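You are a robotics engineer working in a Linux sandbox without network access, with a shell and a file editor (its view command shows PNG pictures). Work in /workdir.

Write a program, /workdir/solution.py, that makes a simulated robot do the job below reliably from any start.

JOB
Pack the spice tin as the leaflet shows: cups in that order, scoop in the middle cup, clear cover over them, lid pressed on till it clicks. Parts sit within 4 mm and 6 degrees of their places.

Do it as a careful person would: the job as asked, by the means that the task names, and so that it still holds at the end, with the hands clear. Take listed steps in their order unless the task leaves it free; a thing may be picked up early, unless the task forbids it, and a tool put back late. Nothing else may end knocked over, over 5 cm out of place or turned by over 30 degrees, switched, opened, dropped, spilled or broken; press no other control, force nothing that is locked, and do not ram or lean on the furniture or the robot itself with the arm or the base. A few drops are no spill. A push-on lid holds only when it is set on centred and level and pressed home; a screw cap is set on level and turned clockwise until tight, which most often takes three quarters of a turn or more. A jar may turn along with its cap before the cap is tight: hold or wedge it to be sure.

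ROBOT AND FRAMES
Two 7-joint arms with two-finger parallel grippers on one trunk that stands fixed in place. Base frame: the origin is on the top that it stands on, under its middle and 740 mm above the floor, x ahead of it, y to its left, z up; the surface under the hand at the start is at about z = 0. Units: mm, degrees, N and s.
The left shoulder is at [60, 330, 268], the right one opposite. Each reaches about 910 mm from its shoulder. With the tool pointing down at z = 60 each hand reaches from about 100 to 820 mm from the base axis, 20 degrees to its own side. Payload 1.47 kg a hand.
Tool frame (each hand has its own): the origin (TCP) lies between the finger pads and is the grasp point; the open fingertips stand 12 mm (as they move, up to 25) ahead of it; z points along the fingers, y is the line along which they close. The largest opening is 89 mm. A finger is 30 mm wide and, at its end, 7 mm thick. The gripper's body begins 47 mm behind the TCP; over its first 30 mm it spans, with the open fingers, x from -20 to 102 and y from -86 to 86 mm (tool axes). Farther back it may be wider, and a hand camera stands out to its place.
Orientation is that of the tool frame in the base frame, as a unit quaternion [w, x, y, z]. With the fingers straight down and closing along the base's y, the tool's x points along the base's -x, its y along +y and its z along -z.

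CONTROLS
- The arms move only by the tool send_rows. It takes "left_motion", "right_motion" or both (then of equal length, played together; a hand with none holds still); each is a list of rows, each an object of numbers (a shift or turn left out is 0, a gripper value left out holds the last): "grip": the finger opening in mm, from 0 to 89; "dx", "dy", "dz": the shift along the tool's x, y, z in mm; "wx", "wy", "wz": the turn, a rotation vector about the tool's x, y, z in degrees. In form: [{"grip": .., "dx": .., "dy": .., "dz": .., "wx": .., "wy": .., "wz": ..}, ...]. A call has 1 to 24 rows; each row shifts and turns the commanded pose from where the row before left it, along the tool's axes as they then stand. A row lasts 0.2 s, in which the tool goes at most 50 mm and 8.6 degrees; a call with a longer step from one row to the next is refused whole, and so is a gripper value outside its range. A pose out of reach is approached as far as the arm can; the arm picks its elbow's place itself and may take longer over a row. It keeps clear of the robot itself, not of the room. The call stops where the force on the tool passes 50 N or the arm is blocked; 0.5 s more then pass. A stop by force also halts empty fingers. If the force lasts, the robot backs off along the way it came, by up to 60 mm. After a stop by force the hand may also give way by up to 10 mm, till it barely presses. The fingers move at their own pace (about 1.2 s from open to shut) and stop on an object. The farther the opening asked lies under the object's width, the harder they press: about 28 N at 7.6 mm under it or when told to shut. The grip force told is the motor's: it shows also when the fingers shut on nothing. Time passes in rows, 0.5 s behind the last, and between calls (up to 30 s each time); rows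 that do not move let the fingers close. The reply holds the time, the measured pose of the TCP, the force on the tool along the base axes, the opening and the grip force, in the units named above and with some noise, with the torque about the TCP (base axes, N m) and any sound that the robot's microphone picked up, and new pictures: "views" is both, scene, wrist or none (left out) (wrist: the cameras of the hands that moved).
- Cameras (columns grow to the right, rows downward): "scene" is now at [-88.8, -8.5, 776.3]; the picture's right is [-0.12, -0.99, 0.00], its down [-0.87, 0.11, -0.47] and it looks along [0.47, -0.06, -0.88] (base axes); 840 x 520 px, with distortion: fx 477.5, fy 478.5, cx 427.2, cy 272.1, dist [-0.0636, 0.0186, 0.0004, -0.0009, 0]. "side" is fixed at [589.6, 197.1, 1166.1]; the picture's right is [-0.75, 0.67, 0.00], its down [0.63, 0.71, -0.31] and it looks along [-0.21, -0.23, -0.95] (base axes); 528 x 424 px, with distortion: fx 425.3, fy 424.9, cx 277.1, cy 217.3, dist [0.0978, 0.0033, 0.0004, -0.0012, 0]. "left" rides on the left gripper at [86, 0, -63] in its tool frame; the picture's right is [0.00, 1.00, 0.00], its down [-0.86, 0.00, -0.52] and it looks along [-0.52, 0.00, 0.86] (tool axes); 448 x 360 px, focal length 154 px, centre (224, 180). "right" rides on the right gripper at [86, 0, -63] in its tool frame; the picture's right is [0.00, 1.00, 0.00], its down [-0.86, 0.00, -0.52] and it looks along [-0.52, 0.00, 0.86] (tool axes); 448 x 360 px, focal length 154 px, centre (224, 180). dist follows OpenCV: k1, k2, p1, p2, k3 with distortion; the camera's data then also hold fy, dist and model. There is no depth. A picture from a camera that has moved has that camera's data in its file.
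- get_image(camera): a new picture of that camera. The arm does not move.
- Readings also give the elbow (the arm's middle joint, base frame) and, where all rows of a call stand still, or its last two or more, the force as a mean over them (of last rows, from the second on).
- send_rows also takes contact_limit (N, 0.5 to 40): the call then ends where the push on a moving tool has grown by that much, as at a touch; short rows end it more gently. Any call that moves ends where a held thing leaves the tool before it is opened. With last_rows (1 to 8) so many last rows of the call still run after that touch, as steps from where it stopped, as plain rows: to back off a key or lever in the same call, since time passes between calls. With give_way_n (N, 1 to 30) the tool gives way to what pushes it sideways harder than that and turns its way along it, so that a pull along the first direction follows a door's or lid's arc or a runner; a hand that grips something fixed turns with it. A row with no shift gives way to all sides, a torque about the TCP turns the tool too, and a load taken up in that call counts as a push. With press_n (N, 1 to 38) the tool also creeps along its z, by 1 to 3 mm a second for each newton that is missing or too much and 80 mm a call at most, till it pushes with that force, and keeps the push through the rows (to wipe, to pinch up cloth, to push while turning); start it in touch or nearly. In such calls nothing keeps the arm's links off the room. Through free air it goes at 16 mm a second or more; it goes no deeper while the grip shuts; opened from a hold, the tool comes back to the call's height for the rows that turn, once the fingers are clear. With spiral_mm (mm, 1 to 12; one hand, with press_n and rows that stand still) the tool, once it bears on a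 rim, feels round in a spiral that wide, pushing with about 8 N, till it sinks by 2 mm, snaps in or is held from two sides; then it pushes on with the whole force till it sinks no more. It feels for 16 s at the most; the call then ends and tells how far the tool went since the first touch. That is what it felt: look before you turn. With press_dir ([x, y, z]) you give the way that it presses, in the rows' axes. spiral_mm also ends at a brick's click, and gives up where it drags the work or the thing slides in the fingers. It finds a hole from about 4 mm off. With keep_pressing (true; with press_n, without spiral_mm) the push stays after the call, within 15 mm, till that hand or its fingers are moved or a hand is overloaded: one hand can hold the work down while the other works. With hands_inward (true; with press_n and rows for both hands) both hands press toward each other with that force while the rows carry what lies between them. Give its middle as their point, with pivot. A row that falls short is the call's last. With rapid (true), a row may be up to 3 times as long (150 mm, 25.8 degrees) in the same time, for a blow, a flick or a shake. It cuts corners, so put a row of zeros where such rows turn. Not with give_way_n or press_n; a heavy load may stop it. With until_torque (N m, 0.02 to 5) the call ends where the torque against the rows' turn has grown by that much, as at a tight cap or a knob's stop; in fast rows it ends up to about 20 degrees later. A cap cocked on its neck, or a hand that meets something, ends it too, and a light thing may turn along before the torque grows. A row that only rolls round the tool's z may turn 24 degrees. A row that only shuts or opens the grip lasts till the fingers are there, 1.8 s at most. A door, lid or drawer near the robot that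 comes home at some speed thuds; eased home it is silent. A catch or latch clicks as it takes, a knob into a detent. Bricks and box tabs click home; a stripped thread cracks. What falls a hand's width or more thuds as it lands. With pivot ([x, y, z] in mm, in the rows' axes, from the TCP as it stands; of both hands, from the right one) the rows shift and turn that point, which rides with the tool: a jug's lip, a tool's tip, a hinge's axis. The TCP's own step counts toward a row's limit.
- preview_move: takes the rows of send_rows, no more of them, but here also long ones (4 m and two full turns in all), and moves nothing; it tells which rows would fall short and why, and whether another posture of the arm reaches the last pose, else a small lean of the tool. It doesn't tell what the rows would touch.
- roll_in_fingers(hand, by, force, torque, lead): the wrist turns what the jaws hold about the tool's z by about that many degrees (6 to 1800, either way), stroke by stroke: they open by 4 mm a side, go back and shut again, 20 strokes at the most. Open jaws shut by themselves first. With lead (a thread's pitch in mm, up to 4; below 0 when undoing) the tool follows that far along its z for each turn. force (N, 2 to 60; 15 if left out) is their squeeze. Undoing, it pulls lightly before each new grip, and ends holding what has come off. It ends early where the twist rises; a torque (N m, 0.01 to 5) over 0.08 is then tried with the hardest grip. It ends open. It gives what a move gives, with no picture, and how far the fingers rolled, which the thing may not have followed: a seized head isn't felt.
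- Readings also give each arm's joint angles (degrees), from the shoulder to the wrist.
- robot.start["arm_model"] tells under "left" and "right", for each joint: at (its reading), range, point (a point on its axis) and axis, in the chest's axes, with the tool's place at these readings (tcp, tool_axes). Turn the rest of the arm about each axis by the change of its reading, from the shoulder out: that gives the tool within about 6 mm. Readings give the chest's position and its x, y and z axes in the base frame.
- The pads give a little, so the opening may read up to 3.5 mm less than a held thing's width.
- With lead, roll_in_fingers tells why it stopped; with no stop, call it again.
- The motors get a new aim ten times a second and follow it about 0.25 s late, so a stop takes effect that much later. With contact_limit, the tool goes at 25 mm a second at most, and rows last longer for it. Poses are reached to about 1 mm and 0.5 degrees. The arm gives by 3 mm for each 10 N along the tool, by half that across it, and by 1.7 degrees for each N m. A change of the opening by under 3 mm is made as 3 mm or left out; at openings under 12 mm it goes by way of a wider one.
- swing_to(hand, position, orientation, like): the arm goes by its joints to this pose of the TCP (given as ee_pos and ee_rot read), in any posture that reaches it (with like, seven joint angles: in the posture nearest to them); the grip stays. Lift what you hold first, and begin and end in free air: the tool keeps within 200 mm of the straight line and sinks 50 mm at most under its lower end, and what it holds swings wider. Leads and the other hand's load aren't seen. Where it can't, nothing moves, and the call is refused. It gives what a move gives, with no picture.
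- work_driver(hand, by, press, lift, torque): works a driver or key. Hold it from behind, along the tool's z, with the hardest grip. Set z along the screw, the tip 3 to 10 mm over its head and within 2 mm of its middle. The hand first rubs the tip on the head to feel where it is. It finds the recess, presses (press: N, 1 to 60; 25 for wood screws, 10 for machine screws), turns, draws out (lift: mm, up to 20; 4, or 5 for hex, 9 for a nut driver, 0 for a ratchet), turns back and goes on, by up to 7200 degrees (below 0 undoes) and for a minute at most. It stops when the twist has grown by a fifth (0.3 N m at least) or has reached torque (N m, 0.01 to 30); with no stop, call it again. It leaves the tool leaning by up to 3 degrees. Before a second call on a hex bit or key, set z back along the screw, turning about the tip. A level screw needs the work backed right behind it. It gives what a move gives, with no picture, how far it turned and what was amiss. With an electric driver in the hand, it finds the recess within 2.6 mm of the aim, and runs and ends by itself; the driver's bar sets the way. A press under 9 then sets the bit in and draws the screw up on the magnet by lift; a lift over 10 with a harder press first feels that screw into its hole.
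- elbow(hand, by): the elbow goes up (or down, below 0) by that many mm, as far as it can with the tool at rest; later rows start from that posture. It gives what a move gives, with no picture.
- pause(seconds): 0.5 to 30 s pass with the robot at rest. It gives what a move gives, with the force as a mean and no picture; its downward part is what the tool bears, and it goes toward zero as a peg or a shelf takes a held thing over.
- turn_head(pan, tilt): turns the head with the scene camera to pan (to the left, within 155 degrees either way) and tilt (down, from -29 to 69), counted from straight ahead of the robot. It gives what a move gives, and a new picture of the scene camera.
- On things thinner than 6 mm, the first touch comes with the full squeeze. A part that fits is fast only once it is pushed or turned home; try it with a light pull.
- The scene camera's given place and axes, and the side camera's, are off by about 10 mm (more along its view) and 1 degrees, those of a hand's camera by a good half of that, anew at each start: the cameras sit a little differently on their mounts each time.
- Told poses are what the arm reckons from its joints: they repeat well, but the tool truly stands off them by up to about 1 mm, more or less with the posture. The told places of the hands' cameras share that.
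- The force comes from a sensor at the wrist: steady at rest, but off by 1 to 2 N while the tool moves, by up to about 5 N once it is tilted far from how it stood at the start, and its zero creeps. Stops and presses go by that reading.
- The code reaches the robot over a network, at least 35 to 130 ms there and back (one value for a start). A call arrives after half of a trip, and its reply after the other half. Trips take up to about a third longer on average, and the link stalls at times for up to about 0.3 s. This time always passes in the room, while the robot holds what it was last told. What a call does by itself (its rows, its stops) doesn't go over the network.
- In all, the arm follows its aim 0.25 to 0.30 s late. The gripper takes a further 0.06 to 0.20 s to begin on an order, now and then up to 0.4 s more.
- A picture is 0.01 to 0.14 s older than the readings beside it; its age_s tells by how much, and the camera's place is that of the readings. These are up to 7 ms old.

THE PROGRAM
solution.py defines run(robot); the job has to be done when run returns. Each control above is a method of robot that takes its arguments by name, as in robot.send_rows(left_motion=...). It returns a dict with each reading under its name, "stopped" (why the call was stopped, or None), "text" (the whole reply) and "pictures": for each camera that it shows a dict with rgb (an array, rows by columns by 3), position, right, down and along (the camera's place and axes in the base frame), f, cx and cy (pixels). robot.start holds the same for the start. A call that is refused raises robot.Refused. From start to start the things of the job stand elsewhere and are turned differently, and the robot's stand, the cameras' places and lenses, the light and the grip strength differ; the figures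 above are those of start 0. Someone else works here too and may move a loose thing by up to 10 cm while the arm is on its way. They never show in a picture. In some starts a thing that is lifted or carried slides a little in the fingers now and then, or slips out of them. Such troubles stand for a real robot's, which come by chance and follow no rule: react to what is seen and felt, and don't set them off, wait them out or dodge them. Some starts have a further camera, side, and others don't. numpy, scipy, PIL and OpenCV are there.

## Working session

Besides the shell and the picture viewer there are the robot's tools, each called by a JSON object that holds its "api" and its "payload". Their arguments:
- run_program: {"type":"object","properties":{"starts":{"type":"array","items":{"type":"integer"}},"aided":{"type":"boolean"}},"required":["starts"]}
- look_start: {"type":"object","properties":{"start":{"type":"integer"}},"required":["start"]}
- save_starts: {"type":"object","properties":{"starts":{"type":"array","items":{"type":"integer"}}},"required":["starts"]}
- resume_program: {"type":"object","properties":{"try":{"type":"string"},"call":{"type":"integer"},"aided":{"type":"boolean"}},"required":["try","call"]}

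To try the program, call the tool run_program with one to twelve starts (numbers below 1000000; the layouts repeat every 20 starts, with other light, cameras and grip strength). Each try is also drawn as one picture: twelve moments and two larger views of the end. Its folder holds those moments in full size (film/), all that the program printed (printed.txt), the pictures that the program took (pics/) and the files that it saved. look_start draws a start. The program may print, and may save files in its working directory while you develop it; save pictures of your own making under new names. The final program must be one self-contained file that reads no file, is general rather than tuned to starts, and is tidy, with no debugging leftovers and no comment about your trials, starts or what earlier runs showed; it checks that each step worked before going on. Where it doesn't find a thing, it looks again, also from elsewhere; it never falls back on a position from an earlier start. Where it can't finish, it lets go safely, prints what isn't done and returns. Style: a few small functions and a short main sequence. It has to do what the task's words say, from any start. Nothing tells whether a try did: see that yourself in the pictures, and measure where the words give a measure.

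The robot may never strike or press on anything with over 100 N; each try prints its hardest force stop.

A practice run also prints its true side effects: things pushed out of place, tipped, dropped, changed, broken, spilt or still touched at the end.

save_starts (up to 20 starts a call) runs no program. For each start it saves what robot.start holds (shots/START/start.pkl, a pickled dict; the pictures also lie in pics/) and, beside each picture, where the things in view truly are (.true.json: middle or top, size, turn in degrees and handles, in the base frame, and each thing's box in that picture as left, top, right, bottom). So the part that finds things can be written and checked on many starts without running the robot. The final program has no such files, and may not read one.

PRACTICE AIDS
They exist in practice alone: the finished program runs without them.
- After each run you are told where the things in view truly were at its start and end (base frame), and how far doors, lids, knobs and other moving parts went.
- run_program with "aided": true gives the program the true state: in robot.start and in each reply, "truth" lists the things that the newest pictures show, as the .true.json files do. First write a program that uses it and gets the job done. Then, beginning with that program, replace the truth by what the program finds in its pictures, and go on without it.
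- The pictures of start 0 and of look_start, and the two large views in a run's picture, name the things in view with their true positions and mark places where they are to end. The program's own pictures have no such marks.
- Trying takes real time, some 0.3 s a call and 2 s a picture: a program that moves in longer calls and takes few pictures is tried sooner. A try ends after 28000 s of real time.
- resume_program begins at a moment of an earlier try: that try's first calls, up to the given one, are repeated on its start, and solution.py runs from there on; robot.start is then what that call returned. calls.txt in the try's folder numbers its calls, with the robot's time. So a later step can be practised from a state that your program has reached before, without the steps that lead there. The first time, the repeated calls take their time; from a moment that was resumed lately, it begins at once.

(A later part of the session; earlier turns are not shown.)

```bash
cd /workdir; wc -l dev/p_*.py; cat dev/p_task.py
```

```text
  173 dev/p_arm.py
  146 dev/p_debug.py
  186 dev/p_find.py
   64 dev/p_head.py
  223 dev/p_plan.py
  260 dev/p_see.py
  263 dev/p_task.py
 1315 total


def aim(world, move):
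    """Bring the open fingers right over the part; gives the pose in which to grip it."""
    name, arm, grip, grasp = move[:4]
    for _ in range(4):
        if not sight(world, arm, name):
            raise Trouble(f"the {name} is no longer there")
        spot = world.spots[name]
        turn = lined_up(grasp[3], spot[3]) - grasp[3] if grip.along else 0
        grasp = grasp_pose(spot, grip, grasp[3] + turn, grasp[4])
        if apart(grasp, move.grasp) > 25 or abs(turn) > 20 or clearance(world, [grasp], closing_balls(grip), [name]) < 0:
            raise Trouble(f"the {name} has been moved")
        if np.linalg.norm(hover(grasp)[:3] - arm.position) < 2.5 and abs(turn) < 5:
            return grasp
        arm.go(hover(grasp), step=20)
    raise Trouble(f"the {name} does not keep still")


def pick(world, move, by_sight=True):
    name, arm, grip, grasp = move[:4]
    arm.bad_grasps.append(grasp)
    travel(world, arm, hover(grasp, 35), grip=grip.opening)
    grasp = aim(world, move) if by_sight else grasp
    arm.go(hover(grasp), step=20)
    doubt = 12 * world.propped(name)
    if not arm.follow(at_height(grasp, grasp[2] - doubt), step=5, contact_limit=5):
        if arm.position[2] > grasp[2] + (4 + doubt if by_sight else 12) or not arm.stopped:
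            raise Trouble(f"the fingers meet something beside the {name}")
        arm.go(at_height(arm.pose, arm.position[2] + 3))
    arm.grip(grip.width - 12)
    if arm.width < grip.width - 4 or (grip is GRIPS[name] and arm.width > grip.width + 4):
        raise Trouble(f"the fingers have missed the {name}")
    arm.bad_grasps.pop()
    spot = world.spots[name]
    offset = arm.axes.T @ (spot[:3] - arm.position)
    arm.load = Load(name, grip, np.array([offset[0], -grip.aside, offset[2]]), spot[3] - grasp[3], grasp)
    arm.rise(max(move.over[2], grasp[2] + 15))


def pose_over_place(world, arm):
    """Look at the tin and at the held part; gives the pose that brings the part over its place."""
    name, view = arm.load.name, arm.look()
    if name == "lid" and see(world, view, "cover", 0):
        world.spots["tin"][:2] = world.spots["cover"][:2]
    elif name != "lid":
        see_tin(world, view)
    else:
        raise Trouble("the cover does not show through the lid")
    if name == "scoop":
        see(world, view, "turmeric", 0)
    held = None if name in ("scoop", "cover") else locate(view, name, arm.load_spot(), 8)
    error = world.place(name) - (arm.load_spot() if held is None else held)
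    return np.array([*(arm.position[:2] + error[:2]), arm.pose[2], arm.pose[3] + wrap(error[3]) * (name == "scoop"), 0])


def align(world, arm):
    """Correct the hand till two looks agree; gives their mean."""
    pose = pose_over_place(world, arm)
    for _ in range(4):
        arm.go(pose, step=20)
        before, pose = pose, pose_over_place(world, arm)
        if np.linalg.norm(pose - before) < 3.5:
            return (pose + before) / 2
    raise Trouble(f"the {arm.load.name} does not come over its place")


def lower(arm, pose, z):
    """Go down gently from this pose till the load touches or its foot is at z; gives the height of the foot."""
    arrived = arm.follow(pose, at_height(pose, arm.position[2] + z - arm.load_spot()[2]), step=2.5, contact_limit=3)
    arm.check_load()
    if not (arrived or arm.stopped):
        raise Trouble(f"the {arm.side} hand cannot go down there")
    return arm.load_spot()[2]


def let_go(world, arm, spot):
    world.spots[arm.load.name], steps, arm.load = spot, arm.load.grip.release, None
    for wider in steps:
        arm.grip(arm.width + wider)
        arm.settle()
        arm.follow(at_height(arm.pose, arm.pose[2] + 3.5))
    arm.follow(at_height(arm.pose, max(arm.pose[2] + 25, 110)), step=10)


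def seat(arm):
    """Circle under a light push, so that a cover or lid on the rim slips in; then push a lid till it clicks."""
    way = np.vstack([[0, 0], 2.5 * heading(np.arange(23) * 32.7).T, [0, 0]])
    arm.send([{"dx": dx, "dy": dy} for dx, dy in np.diff(way, axis=0).tolist()], press_n=3)
    for force in (24, 34):
        if arm.load.name == "lid" and arm.load_spot()[2] < PARTS["lid"].seat + 4.5 and not arm.heard_click:
            arm.send([{}] * 12, press_n=force, give_way_n=2)
    arm.send([{}] * 8, press_n=1, give_way_n=1)
    arm.settle()
    arm.check_load()


def put_in(world, arm):
    """Set the held part down at its place."""
    name = arm.load.name
    fall = PARTS[name].fall if world.packed else 0
    foot = lower(arm, align(world, arm), PARTS[name].seat + (fall or -5))
    if name in ("cover", "lid") and foot < PARTS["tin"].height + 3:
        seat(arm)
    if name == "lid" and not arm.heard_click:
        world.packed.discard("cover")
        raise Trouble("the lid does not click; the cover may ride on the rim")
    if arm.load_spot()[2] > PARTS[name].seat + fall + (2.5 if name == "cover" else 4.5):
        raise Trouble(f"the {name} does not go in")
    let_go(world, arm, world.place(name))


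def nudge(arm, cup, yaw, shift, turn=0):
    """Shift and turn the cup at this spot, with the fingers spread just inside its rim."""
    start = np.array([*cup[:2], 40.5 + fingertip(26), yaw, 0])
    arm.go(at_height(start, 85), grip=17)
    if arm.follow(start + [0, 0, 1.5, 0, 0], step=2.5, contact_limit=3):
        arm.grip(26)
        arm.follow(start, contact_limit=3)
        arm.grip(30)
        arm.follow(start + [*shift[:2], 0, turn, 0], step=1, contact_limit=5)
        arm.grip(24)
    arm.rise(110, step=10)


def set_down(world, arm, pose):
    """Carry the held part over this pose and set it down there."""
    arm.rise(arm.pose[2] + PARTS[arm.load.name].carry - arm.load_spot()[2])
    travel(world, arm, at_height(pose, arm.pose[2]))
    lower(arm, arm.pose, -5)
    let_go(world, arm, at_height(arm.load_spot(), 0))


def recover(world, arm):
    """After trouble: put back what the hand still holds, and get the fingers clear."""
    arm.settle()
    if arm.holds():
        with suppress(Trouble, world.robot.Refused):
            set_down(world, arm, arm.load.origin)
            see_tin(world, visit(world, world.spots["tin"]).look())
    if arm.holds():
        with suppress(Trouble):
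            lower(arm, arm.pose, -5)
    if arm.load:
        world.spots[arm.load.name], arm.load = at_height(arm.load_spot(), 0), None
    arm.grip(arm.width + 10)
    arm.follow(at_height(arm.pose, max(arm.pose[2], 120)), step=10)


def stand_up(world, name):
    """Look at a cup from all sides; if it has toppled, clear the way to it and set it upright in the open."""
    for _ in range(6):
        rims = [ring(PARTS[other].radius - 0.6, PARTS[other].height, 64)[:, :3] + world.spots[other][:3] for other in {*CUPS, "tin"} - {name}]
        mouth, axis, score = fit_cup(views_all_round(world, world.spots[name], 170), rims, world.spots[name])
        if score < 0.3 or axis[2] > 0.95:
            return
        world.spots[name] = np.append(mouth - CUP.height / 2 * (axis + [0, 0, 1]), 0)
        move = first_in_reach(world, rescues(world, name, np.append(mouth, bearing(axis)), cup_grips(mouth, axis)))
        if other := blocker(world, move):
            world.packed.discard(other)
            move = first_in_reach(world, (move for move in plans(world, other) if not move.packs))
        pick(world, move, by_sight=move.name != name)
        set_down(world, move.arm, move.over)


def sweep(world, move):
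    """Move shut fingers along; at the end they rise, as the rim of a scoop that tips over does."""
    travel(world, move.arm, hover(move.grasp, 35), grip=move.grip.opening)
    move.arm.go(move.grasp, step=5, contact_limit=5)
    halfway = at_height((move.grasp + move.over) / 2, move.grasp[2])
    move.arm.follow(halfway, at_height(move.over, move.grasp[2] + 5), step=2, contact_limit=5)
    move.arm.rise(110)


def turn_up(world, name):
    """Look at the scoop from all sides; roll it from its mouth to its side, poke it onto its foot, shove it into the open."""
    for _ in range(10):
        before, spots = world.spots[name], table_around(world.spots[name], 150, 2)
        bowl, axes, score = fit_scoop(views_all_round(world, before, 100), spots[~world.in_tin(spots)])
        if score < 8:
            return
        upright = round(axes[2, 2])
        world.spots[name] = spot = np.array([*bowl[:2], 0, bearing(axes[:, 0 if upright else 2])])
        if upright == 1 and any(plans(world, name)):
            return
        if apart(spot, before) < 60:
            flips = [(FLIP, 0, 20, -58), (FLIP, 180, -45, 34), (FLIP, 0, 34, -45)] if upright == -1 else []
            move = first_in_reach(world, chain(rescues(world, name, spot, flips), sweeps(world, spot, SHOVE if upright else POKE)))
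            if move.grip is FLIP:
                pick(world, move, by_sight=False)
                set_down(world, move.arm, move.over)
            else:
                sweep(world, move)


def straighten_scoop(world, arm):
    """Look at the scoop from low down and aslant, where its handle shows best; correct it by moving its cup."""
    for _ in range(5):
        views = look_from(world, arm, world.spots["turmeric"], -45 * arm.sign, 72, 40)
        if not (views and see(world, views[0], "turmeric", 0) and see(world, views[0], "scoop", 0)):
            return
        tin, cup, scoop = (world.spots[name] for name in ("tin", "turmeric", "scoop"))
        if abs(world.scoop_error()) < 3 and apart(middle("scoop", scoop), tin) < 3:
            return
        shift = tin[:3] - (cup[:3] + middle("scoop", scoop)) / 2
        nudge(arm, cup, lined_up(arm.pose[3], scoop[3]), shift, np.clip(world.scoop_error(), -70, 70))


def handle(world, name):
    """Take one step toward getting a part packed, and look at the outcome."""
    arm = find(world, name)
    if name == "cover" or not (world.in_place(name) if name == "lid" else world.misfit(name) < 12):
        move = first_in_reach(world, plans(world, name))
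        pick(world, move)
        if not move.packs:
            return set_down(world, move.arm, move.over)
        travel(world, move.arm, move.over)
        put_in(world, move.arm)
        arm = find(world, name)
    if name in CUPS and 2.3 < world.misfit(name) < 12:
        nudge(arm, world.spots[name], arm.pose[3], world.place(name) - world.spots[name])
        find(world, name)
    if name == "scoop" and world.misfit(name) < 12:
        straighten_scoop(world, arm)
    if world.in_place(name):
        world.packed.add(name)


def attempt(world, step, name):
    """Take a step and tell whether it went through; if not, get the hands clear."""
    try:
        step(world, name)
        return True
    except (Trouble, world.robot.Refused) as trouble:
        print(f"Trying again, as {trouble}.")
    for arm in world.arms:
        if not arm.parked:
            recover(world, arm)
    return False


def pack(world, names):
    """Pack these parts in their order, taking one up again if it is seen out of place."""
    tries = dict.fromkeys(names, 0)
    while name := next((name for name in names if name not in world.packed), None):
        tries[name] += 1
        if tries[name] > 10:
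            raise Trouble(f"the {name} does not get to its place")
        if not attempt(world, handle, name) and name not in ("cover", "lid"):
            attempt(world, stand_up if name in CUPS else turn_up, name)


def run(robot):
    world = World(robot)
    try:
        survey(world)
        for names in (CUPS, ["scoop"], ["cover", "lid"]):
            pack(world, names)
    except (Trouble, robot.Refused) as trouble:
        print(f"Giving up, as {trouble}. Not packed: {', '.join(name for name in ORDER if name not in world.packed)}.")
    for arm in world.arms:
        with suppress(Trouble, robot.Refused):
            park(world, arm)
```

```bash
cd /workdir; cat dev/p_head.py dev/p_plan.py
```

```text
"""Pack the spice tin as its leaflet shows.

A spot (x, y, z, yaw) tells where a thing is: the middle of its foot, for the scoop that of its
bowl and the heading of its handle. A pose (x, y, z, yaw, lean) tells where a hand is: yaw is the
heading of its camera side, counted on past 180 degrees as the wrist winds, and lean dips that side.
"""
from collections import namedtuple
from contextlib import suppress
from itertools import chain, islice, product

import cv2
import numpy as np
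from scipy.optimize import least_squares
from scipy.spatial.transform import Rotation

RING = {"lentil": -60, "fennel": -120, "cumin": 180, "urad": 120, "mustard": 60, "chilli": 0}
RING_RADIUS = 57.5
CUPS = (*RING, "turmeric")
ORDER = (*CUPS, "scoop", "cover", "lid")

# seat and carry: the height of the foot when packed and on the way;
# fall: how far over its seat a part is let go, where the fingers have no room to go with it
Part = namedtuple("Part", "radius height seat carry fall")
CUP = Part(28, 40, 4, 58, 10)
PARTS = {**dict.fromkeys(CUPS, CUP), "scoop": Part(29, 11, 30, 58, 1.2), "cover": Part(85.5, 16, 44, 58, 0),
         "lid": Part(92.5, 47, 39.5, 72, 0), "tin": Part(88.5, 48, 0, 0, 0)}

# The fingertips go along the thing's heading, aside between the fingers and up from its spot, at one of these turns.
# They let go by the steps of release, rising a little after each, as there is more room higher up.
Grip = namedtuple("Grip", "width opening release along aside up turns", defaults=[range(0, 360, 15)])
GRIPS = {**dict.fromkeys(CUPS, Grip(55.5, 71, [7], 0, 0, 32)), "scoop": Grip(19.6, 32, [2.6, 3.5, 9], 9, 0, 7.3, (0, 180)),
         "cover": Grip(17.2, 34, [10], 0, 0, 6.5), "lid": Grip(27.5, 44, [14], 0, 0, 32)}
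SPARE_GRIPS = {**dict.fromkeys(CUPS, Grip(7, 18, [10], 0, 25, 30)),
               "scoop": Grip(19.6, 48, [12], 0, 0, 6, (0, 22, 45, 135, 158, 180, 202, 225, 315, 338))}
FLIP, POKE, SHOVE = Grip(19, 36, [14], 0, 0, 4), Grip(14, 14, [], 32, 0, 15, (90, 270)), Grip(14, 14, [], 50, 0, 4, (90, 270))


class Trouble(Exception):
    """A step did not work out."""


def heading(angle):
    return np.array([np.cos(np.radians(angle)), np.sin(np.radians(angle))])


def bearing(vector):
    return np.degrees(np.arctan2(vector[1], vector[0]))


def wrap(angle):
    return (angle + 180) % 360 - 180


def lined_up(angle, line):
    """The heading along a line that is nearest to this one."""
    return angle + wrap(2 * (line - angle)) / 2


def apart(one, other):
    return np.linalg.norm(one[..., :2] - other[..., :2], axis=-1)


def at_height(place, z):
    return np.array([place[0], place[1], z, *place[3:]])


def hand_balls(width, load=None):
    """Balls (x, y, z, radius in the tool's axes) that together fill the hand and the rim of its load."""
    tip = fingertip(width)
    finger = ((3.5, tip - 4, 4), (4, tip - 14, 5), (7, tip - 28, 8), (14, tip - 48, 13), (26, -64, 17))
    balls = [(x, side * (width / 2 + out), z, r) for side in (-1, 1) for x in (-11, 0, 11) for out, z, r in finger]
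    balls += [(x, y, -62, 15) for x in (30, 60, 87) for y in (-10, 10)] + [(0, 0, z, 55) for z in (-105, -150, -200, -260)]
    if load:
        balls += [(x, y, z, 4) for x, y, z in ring(PARTS[load].radius - 4, tip + GRIPS[load].up - 4, 18)[:, :3]]
    return np.array(balls, float)


def closing_balls(grip):
    """The hand with all the space that its fingers close through."""
    return np.vstack([hand_balls(width) for width in np.linspace(grip.width, grip.opening, 3)])


def fixed_gaps(world, points):
    """How far points are from the leaflet, the wall behind it and the robot's feet."""
    behind, aside = ((points[:, :2] - world.leaflet[:2]) @ heading(world.leaflet[3] + turn) for turn in (0, 90))
    leaflet = np.max([np.abs(aside) - 210, 0.89 * (0.5 * points[:, 2] - behind), points[:, 2] - 265], axis=0)
    feet = [np.maximum(apart(points, arm.base) - 65, points[:, 2] - 150) for arm in world.arms]
    return np.min([leaflet, 205 - behind, *feet, apart(points, np.zeros(2)) - 60], axis=0)


def gaps_to(world, points, name):
    """How far points are from a loose thing; of the tin, only its wall counts."""
    spot, part = world.spots[name], PARTS[name]
    beside = apart(points, spot) - part.radius
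    return np.maximum(np.abs(beside + 1) - 1 if name == "tin" else beside, points[:, 2] - spot[2] - part.height)


def gaps(world, points, ignored):
    """How far points are from all things but the loose ones named."""
    return np.min([fixed_gaps(world, points), *(gaps_to(world, points, name) for name in world.spots if name not in ignored)], axis=0)


def clearance(world, poses, balls, ignored=PARTS):
    """The least gap that the hand has in these poses."""
    points = np.vstack([pose[:3] + balls[:, :3] @ tool_axes(pose).T for pose in poses])
    return (gaps(world, points, ignored) - np.tile(balls[:, 3], len(poses))).min()


def exposure(world, name, start, ends):
    """The lengths of straight legs, where a stretch with the load over other things counts fivefold."""
    points = np.linspace(start[:2], ends, 30)
    over = [apart(points, spot) < PARTS[other].radius + PARTS[name].radius for other, spot in world.spots.items() if other != name]
    return apart(start, ends) * (1 + 4 * np.any(over, axis=0).mean(axis=0))


def routes(world, arm, start, end, width, load=None):
    """Ways from start to end, by one corner at most, that keep off the fixed things; the best first."""
    corners = np.vstack([(start + end)[:2] / 2, table_around(np.array([310, 0, 0, 0]), (180, 690), 30)[:, :2]])
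    costs = sum(exposure(world, load, pose, corners) if load else apart(pose, corners) for pose in (start, end))
    costs[0] -= 20
    balls = hand_balls(width, load)
    least_gap = min(20, *(clearance(world, [pose], balls) - 2 for pose in (start, end)))
    least_room = min(160, *(arm.wrist_room(pose) - 3 for pose in (start, end)))
    for corner in corners[np.argsort(costs)[:300]]:
        via = start + (end - start) * apart(start, corner) / (apart(start, corner) + apart(end, corner) + 1e-6)
        via[:2] = corner
        poses = between([start, via, end], 25, 15)
        if min(map(arm.wrist_room, poses)) >= least_room and clearance(world, poses, balls) >= least_gap:
            yield [via, end]


def travel(world, arm, end, grip=None):
    """Bring the hand to a pose above the things on the table."""
    load = arm.load and arm.load.name
    for way in islice(routes(world, arm, arm.pose, end, max(arm.width, grip or 0), load), 0, 40, 8):
        if arm.can_follow(way):
            arm.go(*way, step=30 if load else 40, grip=grip)
            return arm.lift_elbow()
    raise Trouble(f"the {arm.side} hand finds no way")


def park(world, arm):
    """Take an empty hand up and aside, where it hides nothing."""
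    if not arm.parked:
        with suppress(Trouble):
            arm.rise(150, step=30)
            travel(world, arm, arm.rest)
        arm.follow(at_height(arm.pose, arm.rest[2]))
        arm.swing_to_rest()


def make_room(world, arm):
    """Park the other arm, and this one too if its shoulder has to be unwound."""
    for one in world.arms:
        if one is not arm or one.wound_up():
            park(world, one)


def arms_for(world, spot):
    """The arms that can work at a spot: the nearer one first, but at the tin the one that is there."""
    arms = [arm for arm, other in (world.arms, world.arms[::-1]) if apart(spot, other.base) > 200]
    return sorted(arms, key=lambda arm: apart(spot, arm.base) + 1000 * (arm.parked and world.in_tin(spot)))


def grasp_pose(spot, grip, yaw, lean):
    """A leaning hand grips with the lower corners of its fingertips."""
    tips = spot[:3] + [*(grip.along * heading(spot[3])), grip.up]
    return np.array([*(tips - tool_axes([0, 0, 0, yaw, lean]) @ [lean / 3, -grip.aside, fingertip(grip.width)]), yaw, lean])


def stances(world, arm, ignored, spot, grip, lean=0, yaws=None):
    """Poses in which the hand has room for this grip at a spot, each with its cost."""
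    if yaws is None:
        yaws = spot[3] + np.array(grip.turns)
    out, balls, options = bearing(spot[:2] - arm.base), closing_balls(grip), []
    for winding in wrap(np.asarray(yaws) - out):
        pose = grasp_pose(spot, grip, out + winding, lean)
        gap = clearance(world, [pose], balls, ignored)
        failed = [bad for bad in arm.bad_grasps if apart(pose, bad) < 15 and bad[4] == lean]
        if gap > 2 and abs(winding) < 170 and 132 + 15 * len(failed) < arm.wrist_room(pose) < 625 and len(failed) < 3:
            alike = sum(abs(wrap(2 * (pose[3] - bad[3]))) < 50 for bad in failed)
            options.append((2 * max(0, abs(winding) - 120) + 10 * max(0, 20 - gap) + 100 * alike, pose))
    return options


def free_spot(world, arm, name):
    """A bare patch of table near the tin that both arms can work at."""
    spots = table_around(np.array([310, 0, 0, 0]), (170, 700), 10)
    room = np.minimum(fixed_gaps(world, spots) - 20, gaps(world, spots, [name])) - PARTS[name].radius
    from_tin = apart(spots, world.spots["tin"])
    usable = (room > 12) & (from_tin > 110) & (from_tin < 340) & (apart(spots, arm.base) < 560)
    usable &= np.all([apart(spots, one.base) > 225 for one in world.arms], axis=0)
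    if not usable.any():
        raise Trouble(f"there is no room to set the {name} down")
    costs = apart(spots, world.spots[name]) + 6 * np.maximum(0, 45 - room)
    return np.array([*spots[usable][costs[usable].argmin(), :3], world.place(name)[3]])


# over: the pose that the part is carried to; packs: whether that is over the tin or over a free spot
Move = namedtuple("Move", "name arm grip grasp over packs")


def moves(world, arm, name, grip, lean, packs):
    """Ways to take a part with this grip and carry it on, the best first."""
    spot, carry = world.spots[name], PARTS[name].carry
    goal = at_height(world.place(name), carry) if packs else free_spot(world, arm, name)
    if packs and name in RING:
        inward = bearing((world.spots["tin"] - goal)[:2])
        ends = [(cost + extra, pose) for yaw, extra in ((inward, 0), (inward + 180, 100))
                for cost, pose in stances(world, arm, [name], goal, grip, lean, [yaw])]
    else:
        ends = stances(world, arm, [name], goal, grip, lean)
    options = []
    for (cost, grasp), (more, end) in product(stances(world, arm, [name], spot, grip, lean), ends):
        if not grip.along or abs(wrap(end[3] - grasp[3] - goal[3] + spot[3])) < 1:
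            cost += more + 0.3 * abs(end[3] - grasp[3]) + 0.1 * abs(grasp[3] - arm.pose[3])
            options.append((cost, Move(name, arm, grip, grasp, at_height(end, end[2] - goal[2] + carry), packs)))
    return [move for _, move in sorted(options, key=lambda option: option[0])]


def hover(grasp, extra=0):
    return at_height(grasp, max(grasp[2] + 25, 75) + extra)


def in_reach(world, move):
    name, arm, grip, grasp, over, packs = move
    down = at_height(over, over[2] - PARTS[name].carry + PARTS[name].seat * packs - 5)
    lifted = at_height(grasp, max(over[2], grasp[2] + 15))
    there = next(routes(world, arm, arm.pose, hover(grasp, 35), grip.opening), None)
    onward = next(routes(world, arm, lifted, over, grip.width, name), None)
    return there and onward and arm.can_follow([*there, grasp, lifted, *onward, down])


def first_in_reach(world, options):
    for move in options:
        make_room(world, move.arm)
        if in_reach(world, move):
            return move
    raise Trouble("no hand gets a grip on it")


def plans(world, name):
    """Ways to pack a part; after them, ways to fetch it to where it can be taken better."""
    usual, spare = GRIPS[name], SPARE_GRIPS.get(name, GRIPS[name])
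    for grip, lean, packs in ((usual, 0, not world.propped(name)), *product((usual, spare), (0, 18, 26, 34), [False])):
        for arm in arms_for(world, world.spots[name]):
            yield from moves(world, arm, name, grip, lean, packs)[:18:3]


def cup_grips(mouth, axis):
    """How to take a toppled cup, each time with the hand's turn against it and its lean before and after.

    First come those that tip the cup up, then those that only lay it in the open.
    """
    flanks, ends = Grip(52, 65, [16], -4, 0, max(-6, 20 - mouth[2])), Grip(40, 49, [14], -20, 0, 0)
    tilt = np.degrees(np.arccos(axis[2]))
    if tilt > 120:
        return [(flanks, turn, 26, -55) for turn in (0, 90, 180, 270)]
    share = min(1, tilt / 55)
    carrying = [(ends if turn % 180 else flanks, turn, lean, lean) for lean in (0, 12, 24, 34) for turn in (90, 270, 0, 180)]
    return [(flanks, 0, 0, -55 * share), (flanks, 180, -20 * share, 34 * share), *(carrying if tilt > 70 else [])]


def rescues(world, name, spot, grips):
    """Ways to take a part that has fallen over and set it down in the open at another lean."""
    for (grip, turn, lean_before, lean_after), arm in product(grips, arms_for(world, spot)):
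        for _, grasp in stances(world, arm, [name, *CUPS], spot, grip, lean_before, [spot[3] + turn]):
            goal = free_spot(world, arm, name)
            # Leaning straight outward would stretch the wrist till it flips.
            sideways = bearing(goal[:2] - arm.base) + np.copysign(60, grasp[3] - bearing(spot[:2] - arm.base))
            options = stances(world, arm, [name], goal, GRIPS[name], lean_after, range(0, 360, 15))
            for _, end in sorted(options, key=lambda option: option[0] + abs(option[1][3] - sideways))[:12:2]:
                yield Move(name, arm, grip, grasp, at_height(end, end[2] + PARTS[name].carry), False)


def sweeps(world, spot, grip):
    """Ways to push the scoop with shut fingers; if there is room, from the side to which this spot is headed."""
    for turn, lean, arm in product((0, 90, 270, 180), (0, 18, 30), arms_for(world, spot)):
        side = spot + [0, 0, 0, turn]
        for _, start in stances(world, arm, ["scoop"], side, grip, lean):
            yield Move("scoop", arm, grip, start, start + [*(-1.2 * grip.along * heading(side[3])), PARTS["scoop"].carry, 0, 0], False)


def blocker(world, move):
    """A cup that stands where the fingers have to go, or None."""
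    hand = move.grasp[:3] + hand_balls(move.grip.opening)[:, :3] @ tool_axes(move.grasp).T
    return next((other for other in CUPS if other != move.name and gaps_to(world, hand, other).min() < 4), None)
```

```bash
cd /workdir; cat dev/p_arm.py dev/p_find.py
```

```text
def tool_axes(pose):
    return Rotation.from_euler("ZYX", [pose[3], pose[4], 180], degrees=True).as_matrix()


def fingertip(width):
    """How far the fingertips stand ahead of the TCP at this opening."""
    return np.sqrt(55.0 ** 2 - (width / 2 - 8.9) ** 2) - 30.0


def between(way, step, turn):
    """Evenly spaced poses along a way, without its first."""
    poses = []
    for start, end in zip(way, way[1:]):
        count = int(max(np.linalg.norm((end - start)[:3]) / step, np.linalg.norm((end - start)[3:]) / turn)) + 1
        poses += list(np.linspace(start, end, count + 1)[1:])
    return poses


# offset and turn: the held part's spot, counted from the hand's pose; origin: the pose in which it was taken
Load = namedtuple("Load", "name grip offset turn origin")


class Arm:
    """One arm, with the pose that it was last told to take and what it holds."""

    def __init__(self, robot, side):
        self.robot, self.side, self.sign = robot, side, 1 if side == "left" else -1
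        self.base = np.array(robot.start["arm_model"][side]["point"][0][:2])
        self.rest = np.array([250, self.sign * 620, 380, self.sign * 90, 0], float)
        self.mount, self.load, self.bad_grasps = np.zeros(6), None, []
        self.parked = self.stopped = self.heard_click = False
        self.take(robot.start, afresh=True)

    def take(self, reply, afresh=False):
        self.reply, self.width = reply, reply[self.side + "_width"]
        self.position = np.array(reply[self.side + "_ee_pos"])
        self.heard_click |= "snap" in str(reply.get("heard"))
        self.axes = Rotation.from_quat(np.roll(reply[self.side + "_ee_rot"], -1)).as_matrix()
        if afresh:
            wound = bearing(self.position[:2] - self.base) + self.sign * reply[self.side + "_joint angles"][6]
            yaw, lean, _ = Rotation.from_matrix(self.axes).as_euler("ZYX", degrees=True)
            self.pose = np.array([*self.position, wound + wrap(yaw - wound), lean])

    def send(self, rows, **options):
        self.take(self.robot.send_rows(**{self.side + "_motion": rows}, **options))
        return self.reply

    def settle(self):
        self.take(self.send([{}, {}]), afresh=True)

    def rows(self, poses):
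        rows, position, axes = [], self.position, self.axes
        for pose in poses:
            turn = Rotation.from_matrix(axes.T @ tool_axes(pose)).as_rotvec(degrees=True)
            rows.append(dict(zip(("dx", "dy", "dz", "wx", "wy", "wz"), map(float, (*axes.T @ (pose[:3] - position), *turn)))))
            position, axes = pose[:3], tool_axes(pose)
        return rows

    def can_follow(self, way):
        rows = self.rows(between([self.pose, *way], 1000, 90))
        try:
            return "short" not in self.robot.preview_move(**{self.side + "_motion": rows})["text"]
        except self.robot.Refused:
            return False

    def follow(self, *way, step=40, grip=None, **options):
        """Go through these poses; tells whether the hand got to the last one."""
        self.parked = False
        poses = between([self.pose, *way], step, 6.5)
        for first in range(0, len(poses), 23):
            batch = poses[first:first + 23]
            rows, leeway = self.rows(batch) + [{}], min(9, 3 + 0.012 * step * len(batch))
            if grip is not None:
                rows[0]["grip"] = float(grip)
            self.stopped, self.pose = self.send(rows, **options)["stopped"], batch[-1]
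            twist = Rotation.from_matrix(self.axes.T @ tool_axes(self.pose)).magnitude()
            if self.stopped or np.linalg.norm(self.position - self.pose[:3]) > leeway or np.degrees(twist) > 2:
                self.settle()
                return False
        return True

    def go(self, *way, **options):
        if not self.follow(*way, **options):
            self.check_load()
            raise Trouble(f"the {self.side} hand did not get through")

    def rise(self, z, step=15):
        if self.pose[2] < z - 1:
            self.go(at_height(self.pose, z), step=step)

    def lift_elbow(self):
        """An elbow that has sagged sideways keeps the hand from going down near the arm's foot."""
        if self.reply[self.side + "_elbow"][2] < 470:
            self.take(self.robot.elbow(hand=self.side, by=300))

    def wound_up(self):
        """A far reach may roll the upper arm half round, after which the shoulder runs out of turn."""
        return abs(self.reply[self.side + "_joint angles"][2]) > 90

    def swing_to_rest(self):
        """Go by the joints, into the plain posture with the elbow up."""
        out = float(bearing(self.rest[:2] - self.base))
        like = [-self.sign * out, 0, 0, 110, 0, 110, 90 - self.sign * out]
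        orientation = np.roll(Rotation.from_matrix(tool_axes(self.rest)).as_quat(), 1)
        self.robot.swing_to(hand=self.side, position=self.rest[:3].tolist(), orientation=orientation.tolist(), like=like)
        self.settle()
        self.parked = True

    def grip(self, width):
        self.send([{"grip": float(np.clip(width, 0, 88))}])

    def look(self):
        return View(self.robot.get_image(camera=self.side)["pictures"][self.side], self.mount)

    def holds(self):
        return self.load is not None and self.width > self.load.grip.width - 4

    def check_load(self):
        if self.load and not self.holds():
            raise Trouble(f"the {self.load.name} has left the fingers")

    def load_spot(self):
        return np.array([*(self.position + self.axes @ self.load.offset), self.pose[3] + self.load.turn])

    def wrist_room(self, pose):
        """How far the wrist keeps from the shoulder and from the column under it."""
        along = tool_axes(pose)[:, 2]
        wrist = pose[:3] - 247 * along - [*self.base, 268]
        from_shoulder = np.hypot(wrist @ along, np.linalg.norm(np.cross(wrist, along)) - 76)
        return min(from_shoulder, np.linalg.norm(wrist[:2]) - 40)


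def middle(name, spot):
    return spot[:3] + [*(GRIPS[name].along * heading(spot[3])), 0]


class World:
    """The robot and what is known of the things on the table."""

    def __init__(self, robot):
        self.robot, self.arms = robot, [Arm(robot, "left"), Arm(robot, "right")]
        self.spots, self.leaflet, self.packed = {}, None, set()

    def place(self, name):
        """The spot at which a part belongs."""
        tin = self.spots["tin"]
        if name == "scoop":
            bowl = (tin + self.spots["turmeric"])[:2] / 2 + GRIPS[name].along * heading(tin[3] + 90)
            return np.array([*bowl, PARTS[name].seat, tin[3] - 90])
        offset = RING_RADIUS * heading(tin[3] + RING[name]) if name in RING else 0
        return np.array([*(tin[:2] + offset), PARTS[name].seat, 0])

    def misfit(self, name):
        """How far the middle of a part is from its place."""
        return np.linalg.norm(middle(name, self.spots[name]) - middle(name, self.place(name)))

    def scoop_error(self):
        return wrap(self.place("scoop")[3] - self.spots["scoop"][3])

    def in_place(self, name):
        """The scoop hardly shows against the turmeric, so it is given more leeway."""
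        if name == "scoop":
            return self.misfit(name) < 6 and abs(self.scoop_error()) < 5
        return any(arm.heard_click for arm in self.arms) if name == "lid" else self.misfit(name) < 3.6

    def propped(self, name):
        """Whether a part rests on other things, where it may lean and its height is unsure."""
        return self.spots[name][2] > 10 and self.misfit(name) > 8

    def in_tin(self, spot):
        return "tin" in self.spots and apart(spot, self.spots["tin"]) < PARTS["tin"].radius


def visit(world, spot, height=125):
    """Bring a hand over a spot, as near as it can go."""
    lookout = Grip(88, 88, [], 0, 0, height)
    for short, arm in product((0, 25, 55), arms_for(world, spot)):
        outward = spot[:2] + [np.copysign(short, 300 - spot[0]), 0] - arm.base
        above = np.array([*(arm.base + outward * max(1, 205 / np.linalg.norm(outward))), 0, arm.pose[3]])
        options = stances(world, arm, PARTS, above, lookout)
        for _, pose in sorted(options, key=lambda option: option[0] + 0.3 * abs(option[1][3] - arm.pose[3]))[:12:3]:
            make_room(world, arm)
            with suppress(Trouble):
                arm.rise(110)
                travel(world, arm, pose, grip=88)
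                return arm
    raise Trouble("no hand gets there to look")


def look_from(world, arm, spot, yaw, z, ahead, aside=0):
    """A list with the picture taken when the spot lies so far ahead of the hand; empty if it cannot get there."""
    pose = np.array([*(spot[:2] - ahead * heading(yaw) - aside * heading(yaw + 90)), z, yaw, 0])
    if clearance(world, [pose], hand_balls(88)) > 25:
        with suppress(Trouble):
            travel(world, arm, pose, grip=88)
            return [arm.look()]
    return []


def vantage_views(world):
    """Pictures of the table from one place after another."""
    for arm in world.arms:
        park(world, arm)
    yield View(world.robot.get_image(camera="scene")["pictures"]["scene"])
    for arm in world.arms:
        yield arm.look()
    for x, y in ((300, 560), (330, 300), (280, 60), (280, -60), (330, -300), (300, -560)):
        with suppress(Trouble):
            yield visit(world, np.array([x, y, 0, 0]), 280).look()


def search(world, names, missed=()):
    """Look for things all over the table, though not where they were missed or where others stand."""
    spots = table_around(np.array([350, 0, 0, 0]), (320, 850), 4)
    taken = [(spot, PARTS[other].radius) for other, spot in world.spots.items() if other not in names]
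    for spot, radius in taken + [(spot, 40) for spot in missed]:
        spots = spots[apart(spots, spot) > radius]
    best = dict.fromkeys(names, -1)
    for view in vantage_views(world):
        for name in names:
            spot, score = glimpse(view, name, spots)
            if score > best[name]:
                best[name], world.spots[name] = score, spot
        if min(best.values()) > 0.5:
            break


def fit_mount(views, tin):
    """The camera's mount and the tin's spot that agree with all these views, and the worst misfit."""
    rim, look = np.array([0, 0, PARTS["tin"].height]), LOOKS["tin"]
    seen = [locate(view, "tin", glimpse(view, "tin", table_around(tin, 100))[0], 15, 32) for view in views]
    views, seen = [view for view, spot in zip(views, seen) if spot is not None], [spot for spot in seen if spot is not None]
    if len(views) < 3:
        return np.zeros(6), tin, np.inf
    guess = np.array([0, 0, 0, 0, 0, 0, *tin[:2]])
    for _ in range(3):
        local = [(spot[:3] + rim - view.position) @ view.axes for view, spot in zip(views, seen)]

        def misfit(x):
            offsets = [view.set_mount(x[:6]).position + view.axes @ one - rim - [*x[6:], 0] for view, one in zip(views, local)]
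            return np.concatenate([*offsets, x[:6] / [16, 16, 24, 1.2, 1.2, 1.2]])

        guess = least_squares(misfit, guess).x
        worst, tin = np.abs(misfit(guess)[:-6]).max(), np.array([*guess[6:], 0, tin[3]])
        seen = [refine(view, look, tin, rise=True)[0] for view in views]
    return guess[:6], tin, worst


def calibrate(world, arm):
    """Look at the tin from several sides to learn how this hand's camera really sits."""
    make_room(world, arm)
    for _ in range(3):
        views = []
        for winding, *where in ((-60, 250, 30, 0), (-75, 140, 25, 45), (-20, 175, 0, -10), (30, 140, 25, -45), (75, 115, 45, 0)):
            tin = world.spots["tin"]
            views += look_from(world, arm, tin, bearing(tin[:2] - arm.base) + arm.sign * winding, *where)
            if len(views) == 1:
                world.spots["tin"] = glimpse(views[0], "tin", table_around(tin, 120))[0]
        mount, world.spots["tin"], worst = fit_mount(views, world.spots["tin"])
        if worst < 2.5:
            arm.mount = mount
            return views
        search(world, ["tin"])
    raise Trouble(f"the {arm.side} camera does not find the tin")


def survey(world):
    """Find the leaflet, the tin and the parts, and calibrate the hands' cameras."""
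    for arm in world.arms:
        arm.follow(at_height(arm.pose, arm.rest[2]), grip=88)
    for arm in world.arms:
        arm.swing_to_rest()
    world.leaflet = find_leaflet([next(vantage_views(world))], np.array([520, 0, 0, 0]), (120, 400, 0, 15), (6, 8, 1, 3))
    search(world, ["tin"])
    views = [view for arm in world.arms for view in calibrate(world, arm)]
    world.leaflet = find_leaflet(views, world.leaflet, (30, 40, 0, 4), (2, 3, 1, 0.8))
    search(world, ORDER)


def see_tin(world, view):
    """Bring the tin's spot up to date; if it has been moved, the cups in it tell how it has turned."""
    old = world.spots["tin"]
    for reach in (6, 110):
        new = locate(view, "tin", old, reach)
        if new is not None:
            break
    else:
        raise Trouble("the tin does not show")
    world.spots["tin"], cups = new, world.packed & set(RING)
    if apart(new, old) > 8 and cups:
        turned = new + grid((0, 0, 0, 28), (1, 1, 1, 0.5))
        places = {name: placed(np.array([[*(RING_RADIUS * heading(RING[name])), CUP.seat]]), turned)[:, 0] for name in cups}
        scores = sum(edge_score(view, LOOKS[name], np.c_[places[name], turned[:, 3]]) for name in cups)
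        world.spots["tin"] = turned[scores.argmax()]
        world.spots.update({name: world.place(name) for name in world.packed})


def see(world, view, name, reach):
    """Bring a part's spot up to date; tells whether it shows in the view."""
    spot = world.spots[name]
    if spot[2]:
        spot = locate(view, name, spot, 10)
    else:
        spot = locate(view, name, glimpse(view, name, table_around(spot, reach))[0], 10)
    if spot is not None and not spot[2] and world.in_tin(spot):
        spot = locate(view, name, at_height(spot, CUP.seat), 10)
    if spot is not None:
        world.spots[name] = spot
    return spot is not None


def see_fallen(world, view, name):
    """Look for a part that may lie in the tin or lean on other things; a leaning lid is known by its knob."""
    spot = locate(view, "knob" if name == "lid" else name, at_height(world.spots[name], 22), 110, 24)
    if spot is not None and spot[2] < 15:
        spot = locate(view, name, at_height(spot, CUP.seat if world.in_tin(spot) else 0), 15)
    if spot is not None:
        world.spots[name] = spot
    return spot is not None


def views_all_round(world, spot, height):
    arm = visit(world, spot, height + 20)
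    views, out = [arm.look()], bearing(spot[:2] - arm.base)
    for winding in sorted((-135, -45, 45, 135), reverse=arm.pose[3] > out):
        views += look_from(world, arm, spot, out + winding, height, -25)
    return views


def sight(world, arm, name):
    """Take a new picture and bring a part and its neighbours up to date; tells whether it shows."""
    view = arm.look()
    near_tin = apart(world.spots[name], world.spots["tin"]) < 190
    if world.in_tin(world.spots[name]) and name != "lid":
        see_tin(world, view)
    for other in ORDER:
        if other != name and other not in world.packed and apart(world.spots[other], arm.position) < 200:
            see(world, view, other, 45)
    if world.in_tin(world.spots[name]) and name in CUPS:
        for other in world.packed - {name}:
            if see(world, view, other, 0) and not world.in_place(other):
                world.packed.remove(other)
    return see(world, view, name, 110) or (near_tin and see_fallen(world, view, name))


def find(world, name):
    """Look at a part from close by, searching the table if it is not there; gives the arm that sees it."""
    missed = []
    for _ in range(3):
        with suppress(Trouble):
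            arm = visit(world, world.spots[name])
            if sight(world, arm, name):
                return arm
        missed.append(world.spots[name])
        search(world, [name], missed)
    world.spots[name] = missed[0]
    raise Trouble(f"the {name} is nowhere to be seen")
```

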